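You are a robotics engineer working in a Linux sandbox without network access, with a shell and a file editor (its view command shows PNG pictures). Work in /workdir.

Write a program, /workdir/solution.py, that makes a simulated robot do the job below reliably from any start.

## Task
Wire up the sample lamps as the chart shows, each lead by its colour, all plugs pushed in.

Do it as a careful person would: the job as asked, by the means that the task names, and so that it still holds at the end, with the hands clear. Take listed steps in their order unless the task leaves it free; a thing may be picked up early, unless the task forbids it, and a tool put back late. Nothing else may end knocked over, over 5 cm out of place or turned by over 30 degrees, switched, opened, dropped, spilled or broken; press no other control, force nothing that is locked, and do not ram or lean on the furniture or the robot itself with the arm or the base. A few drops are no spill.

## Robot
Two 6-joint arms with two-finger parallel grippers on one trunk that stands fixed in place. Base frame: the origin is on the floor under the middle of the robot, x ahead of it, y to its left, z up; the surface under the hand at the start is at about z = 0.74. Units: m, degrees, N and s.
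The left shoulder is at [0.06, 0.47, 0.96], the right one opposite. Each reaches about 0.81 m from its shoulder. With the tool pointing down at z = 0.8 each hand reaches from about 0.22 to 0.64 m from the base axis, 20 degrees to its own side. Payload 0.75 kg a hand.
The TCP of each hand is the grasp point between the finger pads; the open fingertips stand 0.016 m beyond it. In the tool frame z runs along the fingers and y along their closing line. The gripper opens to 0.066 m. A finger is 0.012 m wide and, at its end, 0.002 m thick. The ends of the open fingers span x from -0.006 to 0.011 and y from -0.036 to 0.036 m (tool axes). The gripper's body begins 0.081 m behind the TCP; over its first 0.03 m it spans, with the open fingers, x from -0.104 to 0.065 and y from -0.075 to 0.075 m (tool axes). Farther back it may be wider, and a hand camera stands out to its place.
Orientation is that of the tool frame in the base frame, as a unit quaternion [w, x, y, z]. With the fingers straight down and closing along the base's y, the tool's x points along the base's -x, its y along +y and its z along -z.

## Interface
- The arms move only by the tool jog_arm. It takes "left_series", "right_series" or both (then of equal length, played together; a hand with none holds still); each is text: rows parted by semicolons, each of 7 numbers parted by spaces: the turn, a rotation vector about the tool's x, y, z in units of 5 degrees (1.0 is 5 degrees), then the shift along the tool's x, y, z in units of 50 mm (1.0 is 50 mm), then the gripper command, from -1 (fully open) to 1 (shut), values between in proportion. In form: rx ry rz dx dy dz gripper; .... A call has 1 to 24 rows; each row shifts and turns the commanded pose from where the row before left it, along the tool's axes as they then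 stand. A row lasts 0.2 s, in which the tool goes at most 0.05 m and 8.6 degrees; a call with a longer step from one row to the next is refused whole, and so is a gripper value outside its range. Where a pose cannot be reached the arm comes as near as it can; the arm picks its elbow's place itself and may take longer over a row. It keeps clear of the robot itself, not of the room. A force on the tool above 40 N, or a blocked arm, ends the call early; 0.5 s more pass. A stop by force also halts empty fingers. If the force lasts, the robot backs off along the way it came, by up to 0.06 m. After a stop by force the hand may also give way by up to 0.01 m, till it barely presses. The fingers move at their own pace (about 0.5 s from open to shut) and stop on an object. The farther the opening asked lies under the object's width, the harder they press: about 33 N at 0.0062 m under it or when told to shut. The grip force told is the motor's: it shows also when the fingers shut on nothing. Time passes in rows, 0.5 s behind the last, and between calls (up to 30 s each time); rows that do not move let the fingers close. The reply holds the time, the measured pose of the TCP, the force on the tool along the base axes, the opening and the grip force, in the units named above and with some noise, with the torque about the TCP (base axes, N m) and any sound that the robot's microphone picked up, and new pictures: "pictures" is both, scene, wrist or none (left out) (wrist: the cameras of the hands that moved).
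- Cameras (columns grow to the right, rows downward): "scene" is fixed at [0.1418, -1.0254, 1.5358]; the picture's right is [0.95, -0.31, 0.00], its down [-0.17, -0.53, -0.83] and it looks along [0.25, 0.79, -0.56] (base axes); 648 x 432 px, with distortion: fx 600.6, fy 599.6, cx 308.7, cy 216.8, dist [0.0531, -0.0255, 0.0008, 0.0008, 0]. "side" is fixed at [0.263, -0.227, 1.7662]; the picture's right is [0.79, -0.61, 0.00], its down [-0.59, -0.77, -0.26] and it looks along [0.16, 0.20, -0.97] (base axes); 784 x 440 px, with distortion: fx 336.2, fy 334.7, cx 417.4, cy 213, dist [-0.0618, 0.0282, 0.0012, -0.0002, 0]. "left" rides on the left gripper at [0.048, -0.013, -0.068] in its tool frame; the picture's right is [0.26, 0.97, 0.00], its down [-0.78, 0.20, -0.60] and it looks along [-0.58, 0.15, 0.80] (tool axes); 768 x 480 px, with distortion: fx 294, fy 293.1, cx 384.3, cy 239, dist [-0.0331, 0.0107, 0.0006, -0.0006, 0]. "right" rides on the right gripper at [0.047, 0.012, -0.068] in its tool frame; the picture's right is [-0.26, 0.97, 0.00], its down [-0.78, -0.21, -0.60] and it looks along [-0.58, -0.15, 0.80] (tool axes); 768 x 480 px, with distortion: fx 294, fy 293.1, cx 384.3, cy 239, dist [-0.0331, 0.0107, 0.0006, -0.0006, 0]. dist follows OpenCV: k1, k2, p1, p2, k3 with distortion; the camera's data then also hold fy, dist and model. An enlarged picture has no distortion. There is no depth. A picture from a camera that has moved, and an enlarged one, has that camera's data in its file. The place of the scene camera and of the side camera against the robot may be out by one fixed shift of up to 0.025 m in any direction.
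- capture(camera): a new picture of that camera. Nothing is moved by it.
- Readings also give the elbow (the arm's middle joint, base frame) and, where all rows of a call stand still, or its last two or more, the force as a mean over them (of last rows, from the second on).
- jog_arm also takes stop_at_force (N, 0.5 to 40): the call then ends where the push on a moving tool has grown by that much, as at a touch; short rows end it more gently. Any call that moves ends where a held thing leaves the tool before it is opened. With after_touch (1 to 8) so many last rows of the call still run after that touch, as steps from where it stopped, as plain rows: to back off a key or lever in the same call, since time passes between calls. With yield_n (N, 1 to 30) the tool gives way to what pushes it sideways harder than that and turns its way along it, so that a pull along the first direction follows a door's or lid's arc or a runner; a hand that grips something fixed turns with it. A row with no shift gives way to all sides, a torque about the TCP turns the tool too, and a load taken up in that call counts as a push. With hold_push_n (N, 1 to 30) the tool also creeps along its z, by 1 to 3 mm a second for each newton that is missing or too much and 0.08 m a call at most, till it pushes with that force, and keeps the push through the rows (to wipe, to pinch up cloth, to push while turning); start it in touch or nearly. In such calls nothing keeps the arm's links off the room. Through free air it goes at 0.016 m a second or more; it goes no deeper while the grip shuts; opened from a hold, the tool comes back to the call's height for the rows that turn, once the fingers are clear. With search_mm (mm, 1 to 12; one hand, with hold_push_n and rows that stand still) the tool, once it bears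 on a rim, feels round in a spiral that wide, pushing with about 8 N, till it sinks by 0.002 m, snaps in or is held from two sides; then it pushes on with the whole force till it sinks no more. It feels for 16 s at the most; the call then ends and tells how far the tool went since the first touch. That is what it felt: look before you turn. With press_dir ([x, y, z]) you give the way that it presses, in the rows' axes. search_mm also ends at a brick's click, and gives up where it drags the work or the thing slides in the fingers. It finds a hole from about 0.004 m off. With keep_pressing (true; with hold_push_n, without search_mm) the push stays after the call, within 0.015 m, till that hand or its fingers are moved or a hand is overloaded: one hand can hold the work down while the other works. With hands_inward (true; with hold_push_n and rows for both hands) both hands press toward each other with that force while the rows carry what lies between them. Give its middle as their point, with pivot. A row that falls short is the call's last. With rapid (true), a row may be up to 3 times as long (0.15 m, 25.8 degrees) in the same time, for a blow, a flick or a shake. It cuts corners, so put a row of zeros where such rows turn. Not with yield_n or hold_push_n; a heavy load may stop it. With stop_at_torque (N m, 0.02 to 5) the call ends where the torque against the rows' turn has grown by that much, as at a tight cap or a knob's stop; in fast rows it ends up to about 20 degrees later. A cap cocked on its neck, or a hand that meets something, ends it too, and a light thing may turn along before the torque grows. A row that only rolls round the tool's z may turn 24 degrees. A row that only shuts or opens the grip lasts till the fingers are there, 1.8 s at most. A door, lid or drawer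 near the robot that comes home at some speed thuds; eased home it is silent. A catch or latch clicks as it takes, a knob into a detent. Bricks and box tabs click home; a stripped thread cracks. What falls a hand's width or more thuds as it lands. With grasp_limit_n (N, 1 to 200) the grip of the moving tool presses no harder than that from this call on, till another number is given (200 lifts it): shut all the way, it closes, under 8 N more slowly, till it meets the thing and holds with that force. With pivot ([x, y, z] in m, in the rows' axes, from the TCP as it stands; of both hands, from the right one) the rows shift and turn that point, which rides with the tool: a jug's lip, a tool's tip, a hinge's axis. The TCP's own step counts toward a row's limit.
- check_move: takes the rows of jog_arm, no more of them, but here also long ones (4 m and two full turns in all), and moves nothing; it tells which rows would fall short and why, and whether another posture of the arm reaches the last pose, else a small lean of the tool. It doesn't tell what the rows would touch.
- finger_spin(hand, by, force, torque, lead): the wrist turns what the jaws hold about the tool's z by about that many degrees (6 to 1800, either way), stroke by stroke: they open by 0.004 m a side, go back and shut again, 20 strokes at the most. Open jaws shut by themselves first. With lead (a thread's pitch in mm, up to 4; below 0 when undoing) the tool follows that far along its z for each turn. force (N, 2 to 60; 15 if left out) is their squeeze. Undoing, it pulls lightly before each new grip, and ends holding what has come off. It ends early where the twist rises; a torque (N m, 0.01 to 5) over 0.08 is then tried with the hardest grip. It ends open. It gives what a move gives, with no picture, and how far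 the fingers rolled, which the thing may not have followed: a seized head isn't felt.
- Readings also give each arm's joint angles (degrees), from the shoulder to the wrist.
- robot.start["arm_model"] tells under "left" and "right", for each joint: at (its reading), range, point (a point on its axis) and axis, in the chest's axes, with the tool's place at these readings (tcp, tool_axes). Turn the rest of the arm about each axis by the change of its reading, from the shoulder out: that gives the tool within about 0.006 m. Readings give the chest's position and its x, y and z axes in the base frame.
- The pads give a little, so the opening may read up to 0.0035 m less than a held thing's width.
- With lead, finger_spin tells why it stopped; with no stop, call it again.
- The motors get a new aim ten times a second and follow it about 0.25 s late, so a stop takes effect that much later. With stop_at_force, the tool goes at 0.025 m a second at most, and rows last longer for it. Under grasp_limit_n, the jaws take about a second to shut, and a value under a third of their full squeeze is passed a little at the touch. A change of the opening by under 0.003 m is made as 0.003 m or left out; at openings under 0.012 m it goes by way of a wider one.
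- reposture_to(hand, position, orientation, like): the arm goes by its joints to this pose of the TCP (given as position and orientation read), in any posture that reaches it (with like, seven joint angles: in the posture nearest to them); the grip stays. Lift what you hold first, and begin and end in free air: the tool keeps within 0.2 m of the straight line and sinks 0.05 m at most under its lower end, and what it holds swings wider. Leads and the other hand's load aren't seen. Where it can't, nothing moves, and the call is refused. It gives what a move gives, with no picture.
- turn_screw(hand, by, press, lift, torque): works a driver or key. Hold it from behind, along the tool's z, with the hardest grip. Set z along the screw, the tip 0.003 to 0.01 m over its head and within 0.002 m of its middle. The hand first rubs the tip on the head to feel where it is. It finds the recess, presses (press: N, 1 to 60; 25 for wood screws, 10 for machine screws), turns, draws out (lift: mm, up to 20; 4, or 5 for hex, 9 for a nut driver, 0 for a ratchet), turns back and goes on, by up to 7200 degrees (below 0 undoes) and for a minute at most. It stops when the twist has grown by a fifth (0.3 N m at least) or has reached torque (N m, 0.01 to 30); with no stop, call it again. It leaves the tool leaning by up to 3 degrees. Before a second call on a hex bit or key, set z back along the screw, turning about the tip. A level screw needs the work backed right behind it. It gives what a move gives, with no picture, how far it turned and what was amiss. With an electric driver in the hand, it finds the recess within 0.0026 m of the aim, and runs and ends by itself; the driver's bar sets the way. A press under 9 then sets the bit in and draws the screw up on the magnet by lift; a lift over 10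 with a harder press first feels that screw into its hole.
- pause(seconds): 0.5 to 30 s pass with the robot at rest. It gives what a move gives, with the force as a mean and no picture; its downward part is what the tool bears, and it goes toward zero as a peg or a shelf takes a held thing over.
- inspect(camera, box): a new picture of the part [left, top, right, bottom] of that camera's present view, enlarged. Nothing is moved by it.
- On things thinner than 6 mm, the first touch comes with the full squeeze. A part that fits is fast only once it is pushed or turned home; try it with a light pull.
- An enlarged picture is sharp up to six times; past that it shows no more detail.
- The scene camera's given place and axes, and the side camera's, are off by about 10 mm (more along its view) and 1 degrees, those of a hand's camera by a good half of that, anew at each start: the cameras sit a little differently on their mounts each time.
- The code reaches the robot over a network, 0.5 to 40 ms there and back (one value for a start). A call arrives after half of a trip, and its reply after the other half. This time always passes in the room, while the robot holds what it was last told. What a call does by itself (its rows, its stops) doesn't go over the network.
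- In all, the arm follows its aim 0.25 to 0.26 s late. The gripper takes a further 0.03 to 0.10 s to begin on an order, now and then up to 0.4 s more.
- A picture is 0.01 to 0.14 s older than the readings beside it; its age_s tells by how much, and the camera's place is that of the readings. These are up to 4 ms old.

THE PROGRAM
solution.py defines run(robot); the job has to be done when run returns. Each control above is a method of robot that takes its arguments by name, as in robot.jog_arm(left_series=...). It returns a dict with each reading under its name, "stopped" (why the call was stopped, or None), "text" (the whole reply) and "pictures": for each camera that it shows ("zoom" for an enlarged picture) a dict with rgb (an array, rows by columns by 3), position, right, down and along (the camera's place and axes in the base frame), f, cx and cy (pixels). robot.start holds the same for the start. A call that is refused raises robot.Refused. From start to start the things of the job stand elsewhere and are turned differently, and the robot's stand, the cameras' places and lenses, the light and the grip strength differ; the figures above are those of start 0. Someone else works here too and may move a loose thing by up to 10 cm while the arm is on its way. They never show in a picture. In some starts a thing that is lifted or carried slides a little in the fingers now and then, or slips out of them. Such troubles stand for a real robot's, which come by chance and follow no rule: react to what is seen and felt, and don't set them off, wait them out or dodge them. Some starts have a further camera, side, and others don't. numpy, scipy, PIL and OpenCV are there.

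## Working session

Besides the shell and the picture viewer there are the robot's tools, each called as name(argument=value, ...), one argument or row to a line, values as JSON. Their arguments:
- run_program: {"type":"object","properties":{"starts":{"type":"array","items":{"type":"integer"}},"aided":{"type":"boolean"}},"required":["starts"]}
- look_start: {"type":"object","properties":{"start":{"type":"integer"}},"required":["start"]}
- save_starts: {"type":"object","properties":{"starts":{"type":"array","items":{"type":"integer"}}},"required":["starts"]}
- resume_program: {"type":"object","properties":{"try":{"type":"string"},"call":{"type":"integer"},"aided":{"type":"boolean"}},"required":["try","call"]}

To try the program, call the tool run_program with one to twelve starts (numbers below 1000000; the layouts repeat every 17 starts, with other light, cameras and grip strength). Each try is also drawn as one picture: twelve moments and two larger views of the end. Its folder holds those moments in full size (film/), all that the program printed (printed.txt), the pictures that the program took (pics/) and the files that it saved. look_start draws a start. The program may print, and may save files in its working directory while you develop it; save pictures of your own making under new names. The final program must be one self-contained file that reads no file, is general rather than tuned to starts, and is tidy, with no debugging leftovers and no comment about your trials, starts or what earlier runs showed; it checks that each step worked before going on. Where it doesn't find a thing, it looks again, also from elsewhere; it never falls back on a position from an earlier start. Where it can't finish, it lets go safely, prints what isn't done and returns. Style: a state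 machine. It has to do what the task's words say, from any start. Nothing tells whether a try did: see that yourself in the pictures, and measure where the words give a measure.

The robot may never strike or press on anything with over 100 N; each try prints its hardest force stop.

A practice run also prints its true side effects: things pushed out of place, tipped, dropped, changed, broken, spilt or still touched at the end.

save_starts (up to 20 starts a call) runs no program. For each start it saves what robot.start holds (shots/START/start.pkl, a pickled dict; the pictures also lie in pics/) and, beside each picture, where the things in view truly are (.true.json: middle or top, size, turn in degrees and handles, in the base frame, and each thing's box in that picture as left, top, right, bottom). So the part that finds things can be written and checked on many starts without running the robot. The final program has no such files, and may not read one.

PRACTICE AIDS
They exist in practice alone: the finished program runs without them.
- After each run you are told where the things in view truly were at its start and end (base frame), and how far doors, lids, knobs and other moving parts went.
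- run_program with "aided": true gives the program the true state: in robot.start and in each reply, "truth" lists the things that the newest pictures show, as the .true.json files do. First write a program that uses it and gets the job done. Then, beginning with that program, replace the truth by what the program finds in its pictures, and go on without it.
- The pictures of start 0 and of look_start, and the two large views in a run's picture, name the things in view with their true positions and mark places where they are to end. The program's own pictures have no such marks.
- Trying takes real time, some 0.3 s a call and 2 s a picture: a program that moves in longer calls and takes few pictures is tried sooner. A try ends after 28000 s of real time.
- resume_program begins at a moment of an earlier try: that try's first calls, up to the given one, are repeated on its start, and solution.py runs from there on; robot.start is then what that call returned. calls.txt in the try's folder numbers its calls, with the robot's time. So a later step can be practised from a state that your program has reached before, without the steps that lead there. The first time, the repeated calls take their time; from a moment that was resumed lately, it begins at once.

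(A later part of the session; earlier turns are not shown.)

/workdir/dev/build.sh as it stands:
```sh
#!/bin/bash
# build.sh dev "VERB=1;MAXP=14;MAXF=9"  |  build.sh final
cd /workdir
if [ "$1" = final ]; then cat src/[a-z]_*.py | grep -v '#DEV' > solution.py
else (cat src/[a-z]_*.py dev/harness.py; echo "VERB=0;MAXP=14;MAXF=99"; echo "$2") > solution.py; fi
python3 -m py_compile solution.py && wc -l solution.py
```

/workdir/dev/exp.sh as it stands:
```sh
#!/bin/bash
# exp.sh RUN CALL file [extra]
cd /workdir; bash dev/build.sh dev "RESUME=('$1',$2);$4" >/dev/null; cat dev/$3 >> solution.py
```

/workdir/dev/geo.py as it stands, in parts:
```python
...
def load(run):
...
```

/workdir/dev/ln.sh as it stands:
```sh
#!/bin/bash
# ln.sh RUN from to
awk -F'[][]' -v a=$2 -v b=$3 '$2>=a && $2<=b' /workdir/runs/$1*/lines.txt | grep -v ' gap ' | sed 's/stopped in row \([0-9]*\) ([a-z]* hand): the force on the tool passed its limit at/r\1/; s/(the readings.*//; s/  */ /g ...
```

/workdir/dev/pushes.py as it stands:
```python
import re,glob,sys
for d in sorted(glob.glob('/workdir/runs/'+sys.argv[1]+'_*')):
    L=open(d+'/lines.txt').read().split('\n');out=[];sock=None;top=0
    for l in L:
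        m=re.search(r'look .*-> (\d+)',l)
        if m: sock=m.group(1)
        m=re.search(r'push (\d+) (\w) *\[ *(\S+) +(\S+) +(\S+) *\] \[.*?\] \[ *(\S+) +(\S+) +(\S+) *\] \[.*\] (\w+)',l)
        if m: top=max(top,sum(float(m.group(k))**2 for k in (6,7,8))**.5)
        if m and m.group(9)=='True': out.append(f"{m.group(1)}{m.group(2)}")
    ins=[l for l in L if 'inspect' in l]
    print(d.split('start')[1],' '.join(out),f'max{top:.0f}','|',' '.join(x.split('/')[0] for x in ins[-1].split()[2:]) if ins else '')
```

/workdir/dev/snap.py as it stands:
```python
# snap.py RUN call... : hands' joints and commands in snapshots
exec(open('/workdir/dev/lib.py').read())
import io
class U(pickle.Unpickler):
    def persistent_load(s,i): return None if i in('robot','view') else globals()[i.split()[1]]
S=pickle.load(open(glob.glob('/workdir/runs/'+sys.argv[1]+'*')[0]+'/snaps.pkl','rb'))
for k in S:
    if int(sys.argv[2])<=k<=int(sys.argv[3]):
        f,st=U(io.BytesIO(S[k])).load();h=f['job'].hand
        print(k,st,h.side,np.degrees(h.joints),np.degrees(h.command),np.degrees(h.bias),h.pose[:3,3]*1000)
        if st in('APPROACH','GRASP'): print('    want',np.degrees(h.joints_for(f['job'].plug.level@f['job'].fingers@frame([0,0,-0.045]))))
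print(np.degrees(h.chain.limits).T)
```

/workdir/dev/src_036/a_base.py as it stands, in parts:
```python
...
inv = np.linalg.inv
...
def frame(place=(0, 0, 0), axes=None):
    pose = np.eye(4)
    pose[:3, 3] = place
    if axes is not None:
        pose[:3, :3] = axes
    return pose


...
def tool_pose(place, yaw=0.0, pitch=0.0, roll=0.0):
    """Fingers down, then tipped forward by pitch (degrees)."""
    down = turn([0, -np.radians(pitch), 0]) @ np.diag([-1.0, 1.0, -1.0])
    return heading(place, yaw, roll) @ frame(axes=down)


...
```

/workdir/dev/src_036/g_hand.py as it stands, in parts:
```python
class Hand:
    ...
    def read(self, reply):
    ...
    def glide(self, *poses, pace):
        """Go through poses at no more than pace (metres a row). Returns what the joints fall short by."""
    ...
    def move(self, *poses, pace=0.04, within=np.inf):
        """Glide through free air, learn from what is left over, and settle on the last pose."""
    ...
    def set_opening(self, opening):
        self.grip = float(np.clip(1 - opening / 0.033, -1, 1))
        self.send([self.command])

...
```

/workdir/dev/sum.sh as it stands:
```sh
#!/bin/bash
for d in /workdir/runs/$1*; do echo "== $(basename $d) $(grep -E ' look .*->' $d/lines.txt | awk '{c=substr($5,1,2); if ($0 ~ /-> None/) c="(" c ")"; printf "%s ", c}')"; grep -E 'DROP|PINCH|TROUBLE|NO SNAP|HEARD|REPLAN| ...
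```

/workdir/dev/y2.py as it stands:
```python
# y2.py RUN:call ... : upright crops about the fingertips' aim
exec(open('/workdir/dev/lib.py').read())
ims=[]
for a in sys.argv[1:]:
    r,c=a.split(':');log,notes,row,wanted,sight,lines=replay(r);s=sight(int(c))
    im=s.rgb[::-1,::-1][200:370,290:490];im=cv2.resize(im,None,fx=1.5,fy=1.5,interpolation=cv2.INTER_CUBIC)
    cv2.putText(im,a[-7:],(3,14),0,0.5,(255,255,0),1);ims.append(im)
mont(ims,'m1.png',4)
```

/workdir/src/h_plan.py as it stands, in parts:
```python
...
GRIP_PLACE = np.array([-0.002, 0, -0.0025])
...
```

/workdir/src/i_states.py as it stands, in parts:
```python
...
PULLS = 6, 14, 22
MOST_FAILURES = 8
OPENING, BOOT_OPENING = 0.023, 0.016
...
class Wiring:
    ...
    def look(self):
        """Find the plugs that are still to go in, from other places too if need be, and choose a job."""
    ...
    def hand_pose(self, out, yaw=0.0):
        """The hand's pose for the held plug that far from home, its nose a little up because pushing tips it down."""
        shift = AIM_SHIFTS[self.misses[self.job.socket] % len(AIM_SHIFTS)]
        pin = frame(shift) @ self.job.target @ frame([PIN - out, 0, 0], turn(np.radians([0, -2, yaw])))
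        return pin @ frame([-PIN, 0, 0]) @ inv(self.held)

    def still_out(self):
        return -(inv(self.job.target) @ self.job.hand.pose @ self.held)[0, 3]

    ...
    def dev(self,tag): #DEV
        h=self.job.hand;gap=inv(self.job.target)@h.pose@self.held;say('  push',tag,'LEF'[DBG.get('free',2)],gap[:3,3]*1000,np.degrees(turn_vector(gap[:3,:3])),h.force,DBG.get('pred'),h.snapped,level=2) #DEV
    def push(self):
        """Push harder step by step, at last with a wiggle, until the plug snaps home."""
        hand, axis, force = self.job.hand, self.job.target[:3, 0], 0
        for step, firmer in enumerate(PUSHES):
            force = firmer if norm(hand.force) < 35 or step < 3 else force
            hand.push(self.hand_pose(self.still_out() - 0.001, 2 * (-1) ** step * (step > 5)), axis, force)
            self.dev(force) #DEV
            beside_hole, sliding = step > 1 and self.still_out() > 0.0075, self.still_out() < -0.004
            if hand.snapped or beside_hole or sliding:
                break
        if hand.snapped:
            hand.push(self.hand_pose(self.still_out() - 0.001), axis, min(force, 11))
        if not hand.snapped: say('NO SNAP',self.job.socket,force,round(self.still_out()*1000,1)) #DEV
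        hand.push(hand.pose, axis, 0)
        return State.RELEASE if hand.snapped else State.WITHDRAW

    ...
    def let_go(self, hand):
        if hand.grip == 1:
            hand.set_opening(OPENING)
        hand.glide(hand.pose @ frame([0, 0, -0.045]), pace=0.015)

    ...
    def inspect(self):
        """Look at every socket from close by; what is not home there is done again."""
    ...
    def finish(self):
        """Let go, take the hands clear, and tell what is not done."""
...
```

run_program(
  starts=[216,222,226,228,230],
)

```text
start 216: the program ran to its end; ended at 1178 s after 630 calls; force stops 0; side effects: none; picture: runs/042_start216/film.png
truly, at the start (base frame, m): red lead middle [0.273, 0.115, 0.742]; red plug middle [0.37, 0.168, 0.747], turned -75.0 degrees; red plug middle [0.384, 0.117, 0.747], turned -75.0 degrees; orange lead middle [0.309, 0.401, 0.742]; orange plug middle [0.419, 0.407, 0.747], turned -100.0 degrees; orange plug middle [0.409, 0.356, 0.747], turned -100.0 degrees; blue lead middle [0.303, -0.014, 0.742]; blue plug middle [0.411, -0.035, 0.747], turned -115.0 degrees; blue plug middle [0.389, -0.082, 0.747], turned -115.0 degrees; green lead middle [0.276, -0.193, 0.742]; green plug middle [0.371, -0.137, 0.747], turned -73.0 degrees; green plug middle [0.386, -0.187, 0.747], turned -73.0 degrees; yellow lead middle [0.315, -0.356, 0.742]; yellow plug middle [0.393, -0.279, 0.747], turned -59.0 degrees; yellow plug middle [0.42, -0.323, 0.747], turned -59.0 degrees; purple lead middle [0.363, 0.07, 0.742]
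truly, at the end (base frame, m): red lead middle [0.396, 0.186, 0.756]; red plug middle [0.496, 0.27, 0.77], turned -90.0 degrees; red plug middle [0.494, 0.098, 0.77], turned -90.0 degrees; orange lead middle [0.39, 0.338, 0.753]; orange plug middle [0.496, 0.375, 0.77], turned -90.0 degrees; orange plug middle [0.496, 0.31, 0.77], turned -90.0 degrees; blue lead middle [0.394, -0.095, 0.753]; blue plug middle [0.495, -0.022, 0.769], turned -89.0 degrees; blue plug middle [0.495, -0.164, 0.769], turned -91.0 degrees; green lead middle [0.389, -0.238, 0.753]; green plug middle [0.495, -0.204, 0.769], turned -90.0 degrees; green plug middle [0.496, -0.269, 0.769], turned -90.0 degrees; yellow lead middle [0.391, -0.041, 0.754]; yellow plug middle [0.495, 0.018, 0.769], turned -89.0 degrees; yellow plug middle [0.496, -0.094, 0.77], turned -90.0 degrees; purple lead middle [0.391, 0.113, 0.754]
All leads are plugged in as the chart shows.
calls 631 time 1177.8 cpu 77

start 222: the program ran to its end; ended at 1157 s after 616 calls; force stops 0; side effects: none; picture: runs/042_start222/film.png
truly, at the start (base frame, m): red lead middle [0.285, 0.088, 0.742]; red plug middle [0.392, 0.112, 0.747], turned -91.0 degrees; red plug middle [0.391, 0.06, 0.747], turned -91.0 degrees; orange lead middle [0.348, 0.371, 0.742]; orange plug middle [0.458, 0.374, 0.747], turned -102.0 degrees; orange plug middle [0.446, 0.323, 0.747], turned -102.0 degrees; blue lead middle [0.313, -0.049, 0.742]; blue plug middle [0.419, -0.081, 0.747], turned -121.0 degrees; blue plug middle [0.391, -0.125, 0.747], turned -118.0 degrees; green lead middle [0.304, -0.217, 0.742]; green plug middle [0.41, -0.19, 0.747], turned -89.0 degrees; green plug middle [0.411, -0.242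, 0.747], turned -89.0 degrees; yellow lead middle [0.359, -0.372, 0.742]; yellow plug middle [0.467, -0.351, 0.747], turned -93.0 degrees; yellow plug middle [0.465, -0.403, 0.747], turned -93.0 degrees; purple lead middle [0.297, -0.011, 0.744]
truly, at the end (base frame, m): red lead middle [0.397, 0.133, 0.753]; red plug middle [0.495, 0.22, 0.769], turned -89.0 degrees; red plug middle [0.495, 0.048, 0.769], turned -91.0 degrees; orange lead middle [0.39, 0.287, 0.753]; orange plug middle [0.495, 0.325, 0.769], turned -90.0 degrees; orange plug middle [0.495, 0.26, 0.769], turned -90.0 degrees; blue lead middle [0.394, -0.144, 0.753]; blue plug middle [0.495, -0.072, 0.769], turned -89.0 degrees; blue plug middle [0.496, -0.214, 0.77], turned -91.0 degrees; green lead middle [0.431, -0.226, 0.761]; green plug middle [0.495, -0.254, 0.77], turned -91.0 degrees; green plug middle [0.494, -0.318, 0.77], turned -93.0 degrees; yellow lead middle [0.4, -0.1, 0.754]; yellow plug middle [0.495, -0.032, 0.769], turned -89.0 degrees; yellow plug middle [0.495, -0.144, 0.77], turned 113.0 degrees; purple lead middle [0.391, 0.063, 0.753]
All leads are plugged in as the chart shows.
calls 617 time 1157.1 cpu 75

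start 226: the program ran to its end; ended at 1245 s after 664 calls; force stops 0; side effects: none; picture: runs/042_start226/film.png
truly, at the start (base frame, m): red lead middle [0.305, 0.077, 0.742]; red plug middle [0.393, 0.143, 0.747], turned -67.0 degrees; red plug middle [0.414, 0.095, 0.747], turned -67.0 degrees; orange lead middle [0.282, 0.379, 0.742]; orange plug middle [0.388, 0.349, 0.747], turned -119.0 degrees; orange plug middle [0.362, 0.304, 0.747], turned -119.0 degrees; blue lead middle [0.31, -0.129, 0.742]; blue plug middle [0.409, -0.08, 0.747], turned -78.0 degrees; blue plug middle [0.42, -0.131, 0.747], turned -78.0 degrees; green lead middle [0.298, -0.224, 0.742]; green plug middle [0.403, -0.189, 0.747], turned -85.0 degrees; green plug middle [0.407, -0.241, 0.747], turned -85.0 degrees; yellow lead middle [0.289, -0.299, 0.742]; yellow plug middle [0.399, -0.302, 0.747], turned -105.0 degrees; yellow plug middle [0.385, -0.352, 0.747], turned -105.0 degrees; purple lead middle [0.337, -0.038, 0.742]
truly, at the end (base frame, m): red lead middle [0.397, 0.133, 0.754]; red plug middle [0.495, 0.22, 0.769], turned -90.0 degrees; red plug middle [0.495, 0.048, 0.769], turned -91.0 degrees; orange lead middle [0.39, 0.287, 0.753]; orange plug middle [0.495, 0.325, 0.769], turned -90.0 degrees; orange plug middle [0.495, 0.26, 0.769], turned -90.0 degrees; blue lead middle [0.394, -0.142, 0.754]; blue plug middle [0.495, -0.072, 0.769], turned -90.0 degrees; blue plug middle [0.496, -0.214, 0.77], turned -90.0 degrees; green lead middle [0.389, -0.287, 0.754]; green plug middle [0.495, -0.254, 0.77], turned -90.0 degrees; green plug middle [0.495, -0.319, 0.77], turned -91.0 degrees; yellow lead middle [0.391, -0.089, 0.755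]; yellow plug middle [0.495, -0.032, 0.769], turned -90.0 degrees; yellow plug middle [0.495, -0.144, 0.771], turned -90.0 degrees; purple lead middle [0.391, 0.065, 0.754]
All leads are plugged in as the chart shows.
calls 665 time 1244.9 cpu 97

start 228: the program ran to its end; ended at 1272 s after 678 calls; force stops 1, the hardest at 40 N; side effects: none; picture: runs/042_start228/film.png
truly, at the start (base frame, m): red lead middle [0.312, 0.104, 0.742]; red plug middle [0.415, 0.067, 0.747], turned -123.0 degrees; red plug middle [0.387, 0.023, 0.747], turned -123.0 degrees; orange lead middle [0.322, 0.278, 0.742]; orange plug middle [0.425, 0.317, 0.747], turned -83.0 degrees; orange plug middle [0.431, 0.265, 0.747], turned -83.0 degrees; blue lead middle [0.313, -0.099, 0.742]; blue plug middle [0.413, -0.145, 0.747], turned -129.0 degrees; blue plug middle [0.38, -0.185, 0.747], turned -129.0 degrees; green lead middle [0.35, -0.237, 0.742]; green plug middle [0.46, -0.236, 0.747], turned -103.0 degrees; green plug middle [0.449, -0.286, 0.747], turned -103.0 degrees; yellow lead middle [0.285, -0.384, 0.742]; yellow plug middle [0.391, -0.355, 0.747], turned -88.0 degrees; yellow plug middle [0.393, -0.407, 0.747], turned -88.0 degrees; purple lead middle [0.354, 0.015, 0.743]
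truly, at the end (base frame, m): red lead middle [0.397, 0.08, 0.755]; red plug middle [0.495, 0.169, 0.77], turned -89.0 degrees; red plug middle [0.495, -0.002, 0.769], turned -90.0 degrees; orange lead middle [0.39, 0.241, 0.753]; orange plug middle [0.496, 0.275, 0.769], turned -90.0 degrees; orange plug middle [0.495, 0.21, 0.769], turned -90.0 degrees; blue lead middle [0.393, -0.193, 0.753]; blue plug middle [0.495, -0.122, 0.769], turned -89.0 degrees; blue plug middle [0.495, -0.264, 0.769], turned -91.0 degrees; green lead middle [0.39, -0.336, 0.755]; green plug middle [0.496, -0.304, 0.77], turned -90.0 degrees; green plug middle [0.496, -0.369, 0.77], turned -90.0 degrees; yellow lead middle [0.391, -0.139, 0.754]; yellow plug middle [0.495, -0.082, 0.769], turned -90.0 degrees; yellow plug middle [0.496, -0.194, 0.77], turned -90.0 degrees; purple lead middle [0.429, 0.07, 0.761]
All leads are plugged in as the chart shows.
calls 679 time 1271.6 cpu 84

start 230: the program ran to its end; ended at 1136 s after 589 calls; force stops 0; side effects: none; picture: runs/042_start230/film.png
truly, at the start (base frame, m): red lead middle [0.281, 0.108, 0.742]; red plug middle [0.377, 0.164, 0.747], turned -74.0 degrees; red plug middle [0.391, 0.114, 0.747], turned -74.0 degrees; orange lead middle [0.301, 0.385, 0.742]; orange plug middle [0.409, 0.408, 0.747], turned -92.0 degrees; orange plug middle [0.407, 0.356, 0.747], turned -92.0 degrees; blue lead middle [0.327, -0.042, 0.745]; blue plug middle [0.439, -0.032, 0.747], turned -97.0 degrees; blue plug middle [0.427, -0.083, 0.747], turned -99.0 degrees; green lead middle [0.356, -0.236, 0.742]; green plug middle [0.426, -0.15, 0.747], turned -54.0 degrees; green plug middle [0.458, -0.192,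 0.747], turned -53.0 degrees; yellow lead middle [0.317, -0.249, 0.745]; yellow plug middle [0.429, -0.259, 0.748], turned -107.0 degrees; yellow plug middle [0.409, -0.3, 0.747], turned -104.0 degrees; purple lead middle [0.314, -0.002, 0.742]
truly, at the end (base frame, m): red lead middle [0.397, 0.184, 0.754]; red plug middle [0.495, 0.27, 0.77], turned -89.0 degrees; red plug middle [0.495, 0.098, 0.769], turned -91.0 degrees; orange lead middle [0.39, 0.337, 0.754]; orange plug middle [0.496, 0.375, 0.769], turned -90.0 degrees; orange plug middle [0.495, 0.31, 0.769], turned -90.0 degrees; blue lead middle [0.394, -0.093, 0.755]; blue plug middle [0.495, -0.022, 0.77], turned -90.0 degrees; blue plug middle [0.496, -0.164, 0.77], turned -90.0 degrees; green lead middle [0.39, -0.242, 0.754]; green plug middle [0.496, -0.204, 0.77], turned -90.0 degrees; green plug middle [0.495, -0.269, 0.769], turned -90.0 degrees; yellow lead middle [0.392, -0.04, 0.753]; yellow plug middle [0.495, 0.018, 0.769], turned -90.0 degrees; yellow plug middle [0.495, -0.094, 0.769], turned -90.0 degrees; purple lead middle [0.391, 0.112, 0.753]
All leads are plugged in as the chart shows.
calls 590 time 1136.1 cpu 76
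```

```bash
cd /workdir; bash dev/sum.sh 042 | sed "s/CARRY Stopped('left the tool')//g; s/AIM Stopped('left the tool')//g" | cut -c1-900; python3 dev/pushes.py 042 | cut -c1-200; grep -E 'look .*red.*-> 6' -A14 runs/042_start216/lines.txt | grep -E 'push|held|look' | tail -12 | cut -c1-130
```

```text
== 042_start216 or or bl bl bl bl bl (ye) (ye) gr gr gr bl bl bl bl bl ye ye ye ye (re) (re) (re) pu pu re re re re 
[104] HEARD thud [105] DROP carry black [105]  [121] DROP aim black [121]  [136] DROP carry black [136]  [253] DROP aim green [253]  [289] GRASP Stopped('the fingers rest on something') [296] HINDERED blue 1 [2 0 0 0 0] [318] DROP carry blue [318]  [384] DROP carry yellow [384]  [399] DROP carry yellow [399]  [477] DROP carry red [477]  [576] DROP aim red [576]  [592] DROP aim red [592] 
== 042_start222 gr gr (or) (or) (or) (or) bl bl re re pu bl bl bl pu pu pu pu pu ye ye ye ye ye ye ye ye ye or or 
[105] HEARD thud [106] DROP carry orange [106]  [135] DROP carry orange [135]  [259] DROP aim purple [259]  [299] DROP aim blue [299]  [364] DROP aim purple [364]  [380] DROP aim purple [380]  [388] HINDERED purple 1 [26 0 4 2 0] [450] HINDERED yellow 0 [0 16 19 2 11] [452] GRASP Stopped('the fingers rest on something') [459] HINDERED yellow 1 [0 9 10 2 11] [462] PINCH 0.0133 [471] HINDERED yellow 2 [0 0 0 2 18] [486] REPLAN [498] PINCH 0.017 [507] HINDERED yellow 1 [0 0 0 7 0] [514] DROP carry yellow [514] CARRY Stopped('
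== 042_start226 (ye) (ye) gr gr gr gr gr bl bl (or) (re) (re) (or) (bl) (or) bl bl bl re or re re pu pu pu ye ye or or or or 
[116] DROP carry green [116]  [133] DROP aim green [133]  [148] DROP carry green [148]  [281] DROP carry orange [281]  [329] DROP carry black [329]  [388] DROP carry red [388]  [403] DROP carry orange [403]  [467] DROP aim purple [467]  [586] DROP aim orange [586]  [602] DROP aim orange [602] 
== 042_start228 or or bl bl bl bl bl (ye) (ye) gr gr gr bl bl bl ye ye ye ye ye ye ye pu pu re re re re re re re re re 
[107] DROP carry black [107]  [123] DROP aim black [123]  [139] DROP carry black [139]  [162] PUSH Stopped('r4 40 N  [258] DROP aim green [258]  [298] DROP aim blue [298]  [363] DROP aim yellow [363]  [381] DROP aim yellow [381]  [391] GRASP Stopped('the fingers rest on something') [398] HINDERED yellow 1 [0 0 0 0 18] [426] NO SNAP 8 18 10.2 [459] DROP aim yellow [459]  [534] HINDERED red 0 [4 3 28 13 0] [545] HINDERED red 0 [1 27 34 14 7] [556] HINDERED red 1 [29 0 2
== 042_start230 (or) (or) bl bl bl bl bl bl or or re re re pu pu pu (bl) (bl) (bl) (bl) ye ye gr gr gr bl bl 
[111] DROP carry black [111]  [128] DROP aim black [128]  [136] REPLAN [147] DROP carry black [147]  [259] DROP aim red [259]  [302] DROP aim purple [302]  [383] DROP carry blue [383]  [398] DROP carry blue [398]  [475] DROP carry green [475] 
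216 18F 18F 18F 8F 18F 22E 14F 18E 18E 22E 14F 8F 14F 18E max36 | -0.1 -0.5 -0.4 0.1 0.1 -0.5 -1.4 0.1 -1.7 -0.5 -0.6 -0.5 -1.1 0.1
222 22E 18F 22E 18F 14E 22E 18E 22E 18E 22E 18E 14F 22E 18F max32 | 0.3 -0.7 -0.5 -0.2 0.6 -0.4 0.0 -0.4 -0.3 -0.0 -0.3 0.0 -0.5 -0.8
226 18F 18F 18E 18F 22E 14F 18E 18F 18E 22E 28E 22E 22E 18F max30 | 0.3 -0.6 -0.6 -0.5 -0.1 -0.0 -0.2 -0.6 -0.1 -0.6 0.1 0.3 0.3 0.2
228 22E 18F 18E 18F 22E 18F 14F 14F 22E 14F 18E 18E 18E 18E max33 | -0.2 -0.2 -0.5 -0.6 0.2 -0.5 -0.6 -0.7 -1.0 -0.8 -0.2 0.1 0.5 0.5
230 18E 22E 18F 18F 18E 22E 18E 22E 22E 22E 22E 22E 22E 28E max34 | -0.2 -0.7 -0.7 -0.5 -0.6 -0.5 -0.9 -0.5 -0.0 -0.1 -0.2 -0.4 -0.5 -0.7
[565] look 1/1 left red [372.2 216.  747.2] -11 -> 6 [491.5  99.5] 0.1
[581] look 1/1 left red [471.1 100.3 747.1] -28 -> 6 [491.5  99.5] 0.0
[597] look 1/1 left red [470.9 101.2 747.1] -28 -> 6 [491.5  99.5] 0.0
[607]   held [0.3 0.3 0.3] [-0.4  1.3 -0.2] 1.0 1.0
[610]   push enter F [-7.7  0.5 -0.6] [-0.  -1.9 -0.1] [-10.3   9.9   4. ] [0. 0. 0.] False
[611]   push 8 F [-5.9  0.5 -0.6] [ 0.1 -1.8 -0.4] [-15.    8.    2.7] [-23.8  16.3   6. ] False
[612]   push 14 F [-4.1  0.6 -0.6] [ 0.2 -2.3 -0.4] [-16.6   1.3   1.1] [-29.9  16.3   6. ] False
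[613]   push 18 E [-0.2  0.6 -0.7] [ 0.1 -3.  -0.8] [-15.9  -0.7  -0.6] [-20.5   1.7   7.8] True
```

```bash
cd /workdir && python3 dev/snap.py 042_start216 610 620 | cut -c1-40; cat > dev/x4.py <<'E'
def EXPERIMENT(w):
    job=w.job;h=job.hand;axis=job.target[:3,0]
    goal=job.target@frame([-0.0014,0,0])@tool_pose(GRIP_PLACE,0,22)
    h.move(goal@frame([0,0,-0.015]),pace=0.015,within=0.001);h.glide(goal,pace=0.004);h.set_opening(0)
    w.held=inv(h.pose)@job.target;w.dev('held');h.look()
    for f in 8,14,18,22,25,25:
        h.push(w.hand_pose(w.still_out()-0.001),axis,f);w.dev(f)
    h.push(h.pose,axis,0);w.dev(0);w.let_go(h);w.inspect();w.finish()
E
```

```text
610 PUSH left [ 47.5   44.19  80.48 -27.
615 RELEASE left [ 47.03  45.12  78.62 -
617 LOOK left [ 48.62  38.61  82.42 -25.
[[-175. -104.    2. -175. -105. -175.]
 [ 175.   70.  178.  175.  126.  175.]]
```

```bash
cd /workdir && bash dev/exp.sh 042_start216 617 x4.py VERB=2
```

```text
(no output)
```

resume_program(
  try="042_start216",
  call=617,
)

```text
start 216: the program ran to its end; ended at 1198 s after 28 calls; force stops 0; side effects: none; picture: runs/043_start216/film.png
truly, at the start (base frame, m): red lead middle [0.273, 0.115, 0.742]; red plug middle [0.37, 0.168, 0.747], turned -75.0 degrees; red plug middle [0.384, 0.117, 0.747], turned -75.0 degrees; orange lead middle [0.309, 0.401, 0.742]; orange plug middle [0.419, 0.407, 0.747], turned -100.0 degrees; orange plug middle [0.409, 0.356, 0.747], turned -100.0 degrees; blue lead middle [0.303, -0.014, 0.742]; blue plug middle [0.411, -0.035, 0.747], turned -115.0 degrees; blue plug middle [0.389, -0.082, 0.747], turned -115.0 degrees; green lead middle [0.276, -0.193, 0.742]; green plug middle [0.371, -0.137, 0.747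], turned -73.0 degrees; green plug middle [0.386, -0.187, 0.747], turned -73.0 degrees; yellow lead middle [0.315, -0.356, 0.742]; yellow plug middle [0.393, -0.279, 0.747], turned -59.0 degrees; yellow plug middle [0.42, -0.323, 0.747], turned -59.0 degrees; purple lead middle [0.363, 0.07, 0.742]
truly, at the end (base frame, m): red lead middle [0.397, 0.185, 0.756]; red plug middle [0.496, 0.27, 0.77], turned -90.0 degrees; red plug middle [0.495, 0.098, 0.769], turned -90.0 degrees; orange lead middle [0.39, 0.338, 0.753]; orange plug middle [0.496, 0.375, 0.77], turned -90.0 degrees; orange plug middle [0.496, 0.31, 0.77], turned -90.0 degrees; blue lead middle [0.394, -0.095, 0.753]; blue plug middle [0.495, -0.022, 0.769], turned -89.0 degrees; blue plug middle [0.495, -0.164, 0.769], turned -91.0 degrees; green lead middle [0.389, -0.238, 0.753]; green plug middle [0.495, -0.204, 0.769], turned -90.0 degrees; green plug middle [0.496, -0.269, 0.769], turned -90.0 degrees; yellow lead middle [0.391, -0.041, 0.754]; yellow plug middle [0.495, 0.018, 0.769], turned -89.0 degrees; yellow plug middle [0.496, -0.094, 0.77], turned -90.0 degrees; purple lead middle [0.391, 0.113, 0.754]
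[622]   push held F [ 0. -0.  0.] [-0.  0.  0.] [-10.2   9.3   2.9] None True
[624]   push 8 F [ 0.5  0.3 -1. ] [ 0.2 -2.1 -0.1] [-8.1 -1.7  8.9] [-5.6 -1.4  7.7] True
[625]   push 14 E [ 0.6  0.5 -0.9] [ 0.2 -2.3  0. ] [-21.4   5.7   4.8] [-16.7   1.9   7.7] True
[626]   push 18 E [ 1.5  0.9 -1.2] [ 0.4 -2.6 -0.4] [-23.6   3.2   8.5] [-21.6   2.    7.2] True
[627]   push 22 E [ 1.7  1.2 -1.2] [ 0.2 -2.7 -0.2] [-27.2   2.4  10.1] [-24.9   2.    7.5] True
[628]   push 25 E [ 2.6  1.  -0.7] [ 0.4 -3.  -0.4] [-29.5   0.9   8.8] [-28.6   2.    7.2] True
[629]   push 25 E [ 3.4  1.4 -0.9] [ 0.3 -3.1 -0.5] [-27.7  -1.5   9.6] [-28.6   2.    7.2] True
[630]   push 0 F [ 2.3  0.6 -0.5] [ 0.2 -3.3 -0.6] [ 4.8 -5.3  0. ] [ 0. -0.  0.] True
[643] inspect 0.1/1.0 -0.3/1.0 -0.1/1.0 0.5/1.0 -0.0/0.9 -0.4/1.0 -0.9/1.0 0.2/1.0 -1.5/1.0 -0.3/1.0 -0.4/1.0 -0.0/1.0 -0.8/1.0 -0.1/1.0
All leads are plugged in as the chart shows.
calls 646 time 1197.9 cpu 2
```

```bash
cd /workdir && sed -i 's/axis, min(force, 11))/axis, min(force, 15))/' src/i_states.py && grep -E 'HINDERED|PINCH|TROUBLE|SNAP|REPLAN' runs/042_start228/lines.txt | tail -12 | cut -c1-80;  python3 dev/y2.py 042_start222:450 042_start222:459 042_start222:471 042_start222:486 042_start222:495 042_start222:507 042_start228:389 042_start228:419 042_start228:534 042_start228:545 042_start228:556 042_start216:287
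```

```text
[398] HINDERED yellow 1 [ 0  0  0  0 18]
[426] NO SNAP 8 18 10.2
[459] TROUBLE AIM Stopped('left the tool')
[534] HINDERED red 0 [ 4  3 28 13  0]
[545] HINDERED red 0 [ 1 27 34 14  7]
[556] HINDERED red 1 [29  0  2 15  0]
[558] TROUBLE GRASP Stopped('the fingers rest on something')
[565] HINDERED red 1 [22  0  2 12  0]
[569] PINCH 0.0022
[578] HINDERED red 3 [28  2  1 15  0]
[623] TROUBLE CARRY Stopped('left the tool')
[638] TROUBLE CARRY Stopped('left the tool')
```

View /workdir/v/m1.png

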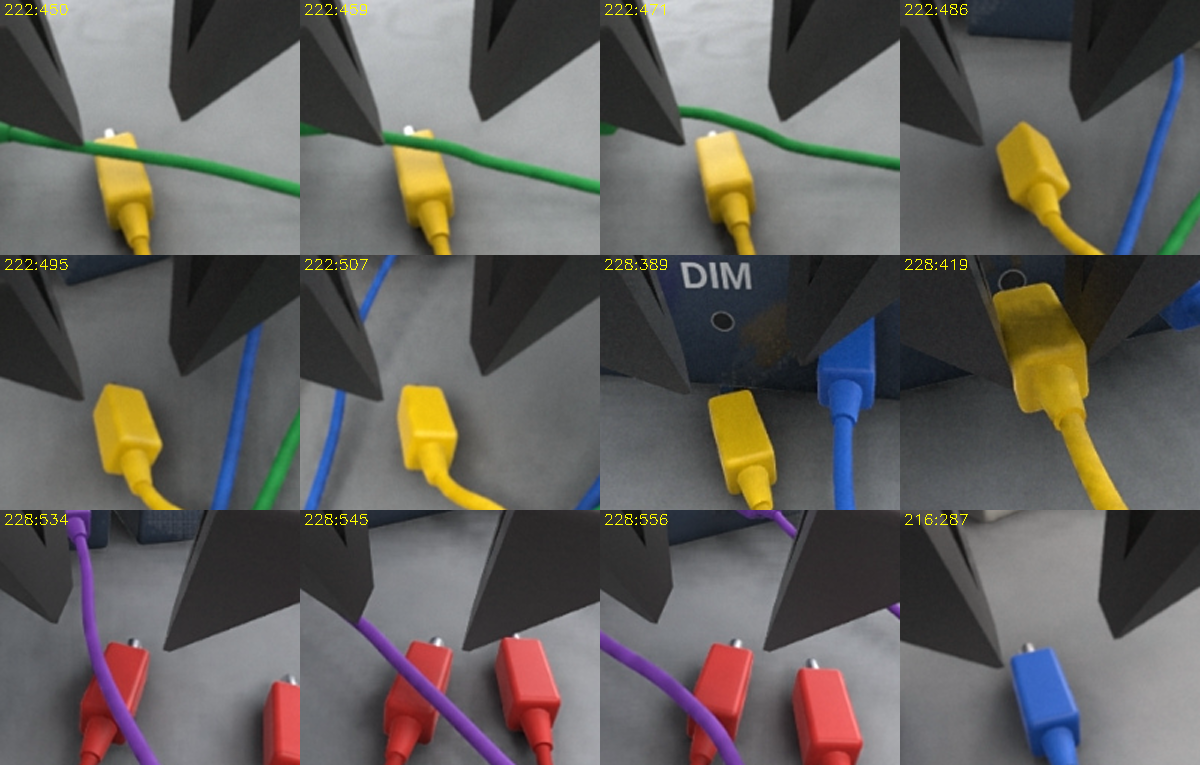

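```bash
cd /workdir && sed -i 's/^MOST_FAILURES = 8/MOST_FAILURES = 12/' src/i_states.py; bash dev/ln.sh 042_start228 412 440; bash dev/ln.sh 042_start216 282 300; python3 - <<'E'
import pickle,numpy as np
np.set_printoptions(precision=1,suppress=True,linewidth=200)
log,notes=pickle.load(open('runs/042_start216/log.pkl','rb'))
for n in notes:
    if n[0]=='send' and 284<=n[2]<=291: print(n[2],np.degrees(n[4]),np.degrees(n[5]-n[4]),np.degrees(n[6]),log[n[2]][2]['right_wrist_force'],np.array(log[n[2]][2]['right_position'])*1000)
E
grep -E '^\[28[4-9]\]' runs/042_start216/lines.txt | grep gap
```

```text
[412] hover 0.4 [394.6 -86.3 746.9] [-0.9 0.7] 1.0
[415] grip 0.0127 [0.8 0.2 0. ] [0. 0. 0. 0. 0.]
[419] held [1.2 0.2 0.7] [0.1 0.9 0. ] 1.0 1.0
[423] push enter F [-10.6 3.7 0.8] [0.2 -1.5 0.3] [-10.7 -6.6 3.8] [0. -0. 0.] False
[424] push 8 F [-10.3 3.6 0.6] [0.1 -1.9 0. ] [-17.6 -6.1 2.8] [-22.7 -16. 7.3] False
[425] push 14 F [-10.1 3.4 0.6] [-0.2 -2. 0.4] [-21. -5.2 4.6] [-29.6 -16.1 6.8] False
[426] push 18 E [-10.2 3. 0.5] [-0.6 -1.9 1.2] [-26.5 -6.2 2.1] [-21.4 -2. 7.4] False
[426] NO SNAP 8 18 10.2
[428] withdrawn 11.3
[432] held [0.3 0.1 -0.1] [-0. 0.4 -0. ] 1.0 1.0
[436] push enter F [-8.4 0.5 -0.9] [-0.3 -1.7 -0.6] [-9.9 -8.9 5.4] [0. 0. 0.] False
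[437] push 8 F [-5.8 0.2 -1.2] [0.1 -2. -0.3] [-6.6 3.2 5.4] [-23.6 -16.2 6.9] False
[438] push 14 E [-4.8 -0.2 -1.2] [-0.2 -2.5 0.2] [-14.5 5.3 7.4] [-17.4 -2. 7.4] False
[439] push 18 E [-4.1 -0.4 -1.3] [-0.2 -2.9 0.4] [-16.3 5.8 8.4] [-21.7 -2.1 7.2] False
[440] push 22 E [-0.8 -0.4 -0.3] [0.3 -3.4 0.4] [-10.5 12.1 -8.3] [-11.8 13.9 -6.5] True
[282] look 8/8 right blue [385.5 -80.7 747.1] -25 -> 11 [492.3 -163. ] 0.1
[282] leads blu16/0 pur18/1 red20/1 yel25/0
[285] hover 1.7 [386. -82.1 746.5] [-1.7 -0. ] 0.98
[289] TROUBLE GRASP Stopped('the fingers rest on something')
[293] look 8/8 right blue [384.5 -80.8 747.1] -25 -> 11 [492.3 -163. ] 0.1
[293] leads blu16.5/0 pur18/1 red20/1 yel25/0
[296] hover 2.2 [386.2 -82. 746.5] [-1.9 -0. ] 0.99
[296] HINDERED blue 1 [2 0 0 0 0]
[299] grip 0.013 [-0.4 -1.4 -1.5] [1. 1.9 1.3 0.9 1.4]
284 [ 59.6  40.   83.5 -23.8  57.   98.6] [ 0.4 -0.5  0.3 -0.5 -0.3  0.8] [-0.1  0.   0.1  0.3  0.2 -0.1] [-0.2, -1.3, 4.8] [369.1 -77.8 798.1]
285 [ 59.6  40.1  83.4 -23.8  57.2  98.7] [ 0.4 -0.6  0.4 -0.5 -0.5  0.7] [ 0.2 -0.   0.2 -0.  -0.   0.4] [-0.7, -1.7, 3.7] [369.  -77.8 797.9]
286 [ 58.6  43.7  83.5 -25.8  53.9 101. ] [-0.1 -0.9  0.4  0.1 -0.6 -0.1] [ 0.2 -0.   0.2 -0.  -0.   0.4] [-4.7, -6.3, 4.2] [378.  -83.5 767.9]
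287 [ 58.5  43.6  83.5 -25.4  53.2 100.5] [-0.1 -3.2  0.4  0.3 -0.2 -0.3] [ 0.1 -0.3  0.2  0.2 -0.3 -0. ] [5.9, 9.7, -4.5] [378.7 -81.4 768.3]
288 [ 58.3  43.3  83.5 -24.9  53.4 100. ] [ 0.1 -3.1  0.5 -0.1  0.2  0.2] [ 0.  -0.6  0.2  0.3 -0.1 -0.1] [5.7, 11.1, -5.8] [379.  -82.  770.2]
289 [ 57.9  44.5  83.  -26.   51.8 100.6] [-0.  -0.6 -0.  -0.2 -0.1  0.4] [ 0.1 -0.6  0.3 -0.  -0.   0.2] [-3.5, -4.2, 4.4] [386.  -80.7 762.5]
290 [ 59.8  39.4  83.1 -24.4  56.8  99.9] [ 0.3 -3.  -0.2 -0.   0.  -0.1] [ 0.1 -0.6  0.3 -0.  -0.   0.2] [1.9, 1.5, -6.3] [371.  -73.  805.6]
291 [ 29.5  17.5  65.4  18.7 103.2   9.8] [-0.  -2.9 -0.   0.2  0.3  0. ] [ 0.1 -0.6  0.3 -0.  -0.   0.2] [1.8, 0.9, -5.5] [ 396.8 -208.2 1077. ]
[284]    gap [-1.   2.4  0.9] [ 0.3 -0.6  0.1]
[286]    gap [0.9 1.6 2.8] [0.6 0.1 0.3]
[287]    gap [ 0.3 -0.6  2.5] [-0.  -0.  -0.1]
[288]    gap [0.1 0.  0.6] [-0.1 -0.4 -0. ]
```

```bash
cd /workdir && grep -E '^\[(41[7-9]|42[0-3])\]' runs/042_start228/lines.txt | cut -c1-100; grep -E '^\[(18[0-6])\]' runs/041_start201/lines.txt | cut -c1-100;  python3 - <<'E'
import pickle,numpy as np,glob,re
np.set_printoptions(precision=2,suppress=True,linewidth=200)
for r,a,b in (('042_start228',417,423),('041_start201',180,186)):
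  log,notes=pickle.load(open(f'runs/{r}/log.pkl','rb'))
  for n in notes:
    if n[0]=='send' and a<=n[2]<=b: print(n[2],np.degrees(n[4]-n[3]),np.degrees(n[5]-n[4]),np.degrees(n[6]),log[n[2]][2]['right_wrist_force'])
E=[]
for f in glob.glob('runs/0[34][126]_*/lines.txt'):
    for m in re.finditer(r'push enter \w \[(.*?)\]',open(f).read()): E.append([float(x) for x in m[1].split()])
E=np.array(E);print(len(E),np.percentile(E,[1,5,50,95,99],axis=0))
E
```

```text
[419]   held [1.2 0.2 0.7] [0.1 0.9 0. ] 1.0 1.0
[420]    gap [1.5 0.9 4.7] [ 0.2 -0.5  0. ]
[421]    gap [0.  2.3 2.7] [0.5 0.2 0.2]
[422]    gap [-1.5 -2.5 -1.2] [-0.6  0.4 -0.1]
[423]   push enter F [-10.6   3.7   0.8] [ 0.2 -1.5  0.3] [-10.7  -6.6   3.8] [ 0. -0.  0.] False
[182]   held [ 0.6  0.  -0. ] [-0.1  0.6  0.2] 0.95 0.95
[183]    gap [0.6 2.1 2.2] [ 0.4 -0.6  0.1]
[184]    gap [-0.6  1.5  1.2] [ 0.1  0.1 -0.2]
[185]    gap [-0.6 -0.5 -2. ] [-0.4  0.2  0.1]
[186]   push enter F [-8.4  2.8 -1. ] [ 0.3 -1.9 -0.2] [-14.1 -10.3   5. ] [ 0. -0.  0.] False
417 [ -3.31   4.57 -22.7    3.29  23.33  12.59] [-0.02 -0.06 -0.63 -0.6   0.18  0.46] [ 0.06  0.29  0.36 -0.08 -0.42  0.05] [-8.1, -10.2, 2.1]
418 [-2.64  6.91 -6.55  0.57 -0.75 -2.49] [-0.04 -0.18 -0.11 -0.77 -0.95  0.43] [ 0.09  0.39  0.16 -0.25 -0.11  0.22] [-7.1, -7.8, 3.8]
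419 [ 0.02 -0.01  0.05 -0.2  -0.09  0.18] [-0.06 -0.17 -0.16 -0.57 -0.85  0.25] [ 0.08  0.36  0.47 -0.64 -0.5   0.48] [-7.1, -7.8, 2.4]
420 [ 0.28  0.58  1.32 -4.37 -2.54  3.73] [ 0.26 -0.62  0.58 -1.37 -0.74  0.94] [ 0.08  0.36  0.47 -0.64 -0.5   0.48] [0.3, -0.2, 3.9]
421 [ 0.1  -0.21  0.23 -1.23  0.11  1.05] [ 0.2  -3.07  0.36 -0.44 -0.41  0.09] [ 0.12  0.05  0.48 -0.94 -0.48  0.69] [9.4, 10.2, -6.0]
422 [-0.01 -0.27 -0.29  0.55 -0.67 -0.46] [-0.05 -2.97 -0.29 -0.11 -0.21 -0.29] [ 0.1  -0.13  0.34 -0.38 -0.54  0.16] [-0.4, 0.1, -6.1]
423 [-0.18  0.57 -1.52  1.58  1.36 -1.91] [-0.58 -0.31 -0.52 -0.91 -0.21  0.05] [ 0.08 -0.11  0.39 -0.21 -0.12 -0.04] [-10.7, -6.6, 3.8]
180 [ -7.75   4.8  -22.8   10.62  17.79  -7.48] [-0.52 -0.03 -1.3   0.44  0.48 -0.53] [-0.29  0.13  0.06 -0.11 -0.26  0.06] [-8.1, -9.2, 1.2]
181 [-2.75  7.17 -6.62  0.96 -1.17 -3.29] [-0.45 -0.2  -1.1   0.17 -0.02 -0.48] [-0.37  0.35 -0.41  0.27  0.13 -0.46] [-8.5, -6.9, 3.0]
182 [-0.01  0.03 -0.07  0.02  0.03 -0.03] [-0.44 -0.24 -1.03  0.15 -0.05 -0.45] [-0.34  0.31 -0.41  0.19  0.2  -0.36] [-8.7, -6.4, 3.3]
183 [ 0.11  0.38  0.45 -3.53 -1.23  2.98] [-0.07 -0.45 -0.08 -0.67 -0.62  0.39] [-0.34  0.31 -0.41  0.19  0.2  -0.36] [-2.1, -2.1, 3.1]
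184 [ 0.02 -0.23  0.47 -0.82 -0.84  0.57] [ 0.01 -2.66 -0.39 -0.22 -0.18  0.23] [-0.24  0.13 -0.25 -0.18 -0.2   0.05] [3.7, 3.2, -6.3]
185 [ 0.07 -0.3  -0.08  0.28 -0.02  0.16] [ 0.02 -2.38 -1.28  0.02  0.45  0.08] [-0.15  0.11 -0.42  0.02 -0.02  0.07] [0.4, -0.3, -5.7]
186 [-0.18  1.11 -1.82  0.76  0.8  -0.89] [-0.66 -0.12 -1.46 -0.05  0.45 -0.85] [-0.12  0.3  -0.54  0.02  0.18 -0.04] [-14.1, -10.3, 5.0]
413 [[-8.7  -0.9  -2.09]
 [-8.2  -0.6  -1.6 ]
 [-7.    0.   -0.9 ]
 [-5.7   0.7   0.2 ]
 [-5.2   1.82  0.59]]
```

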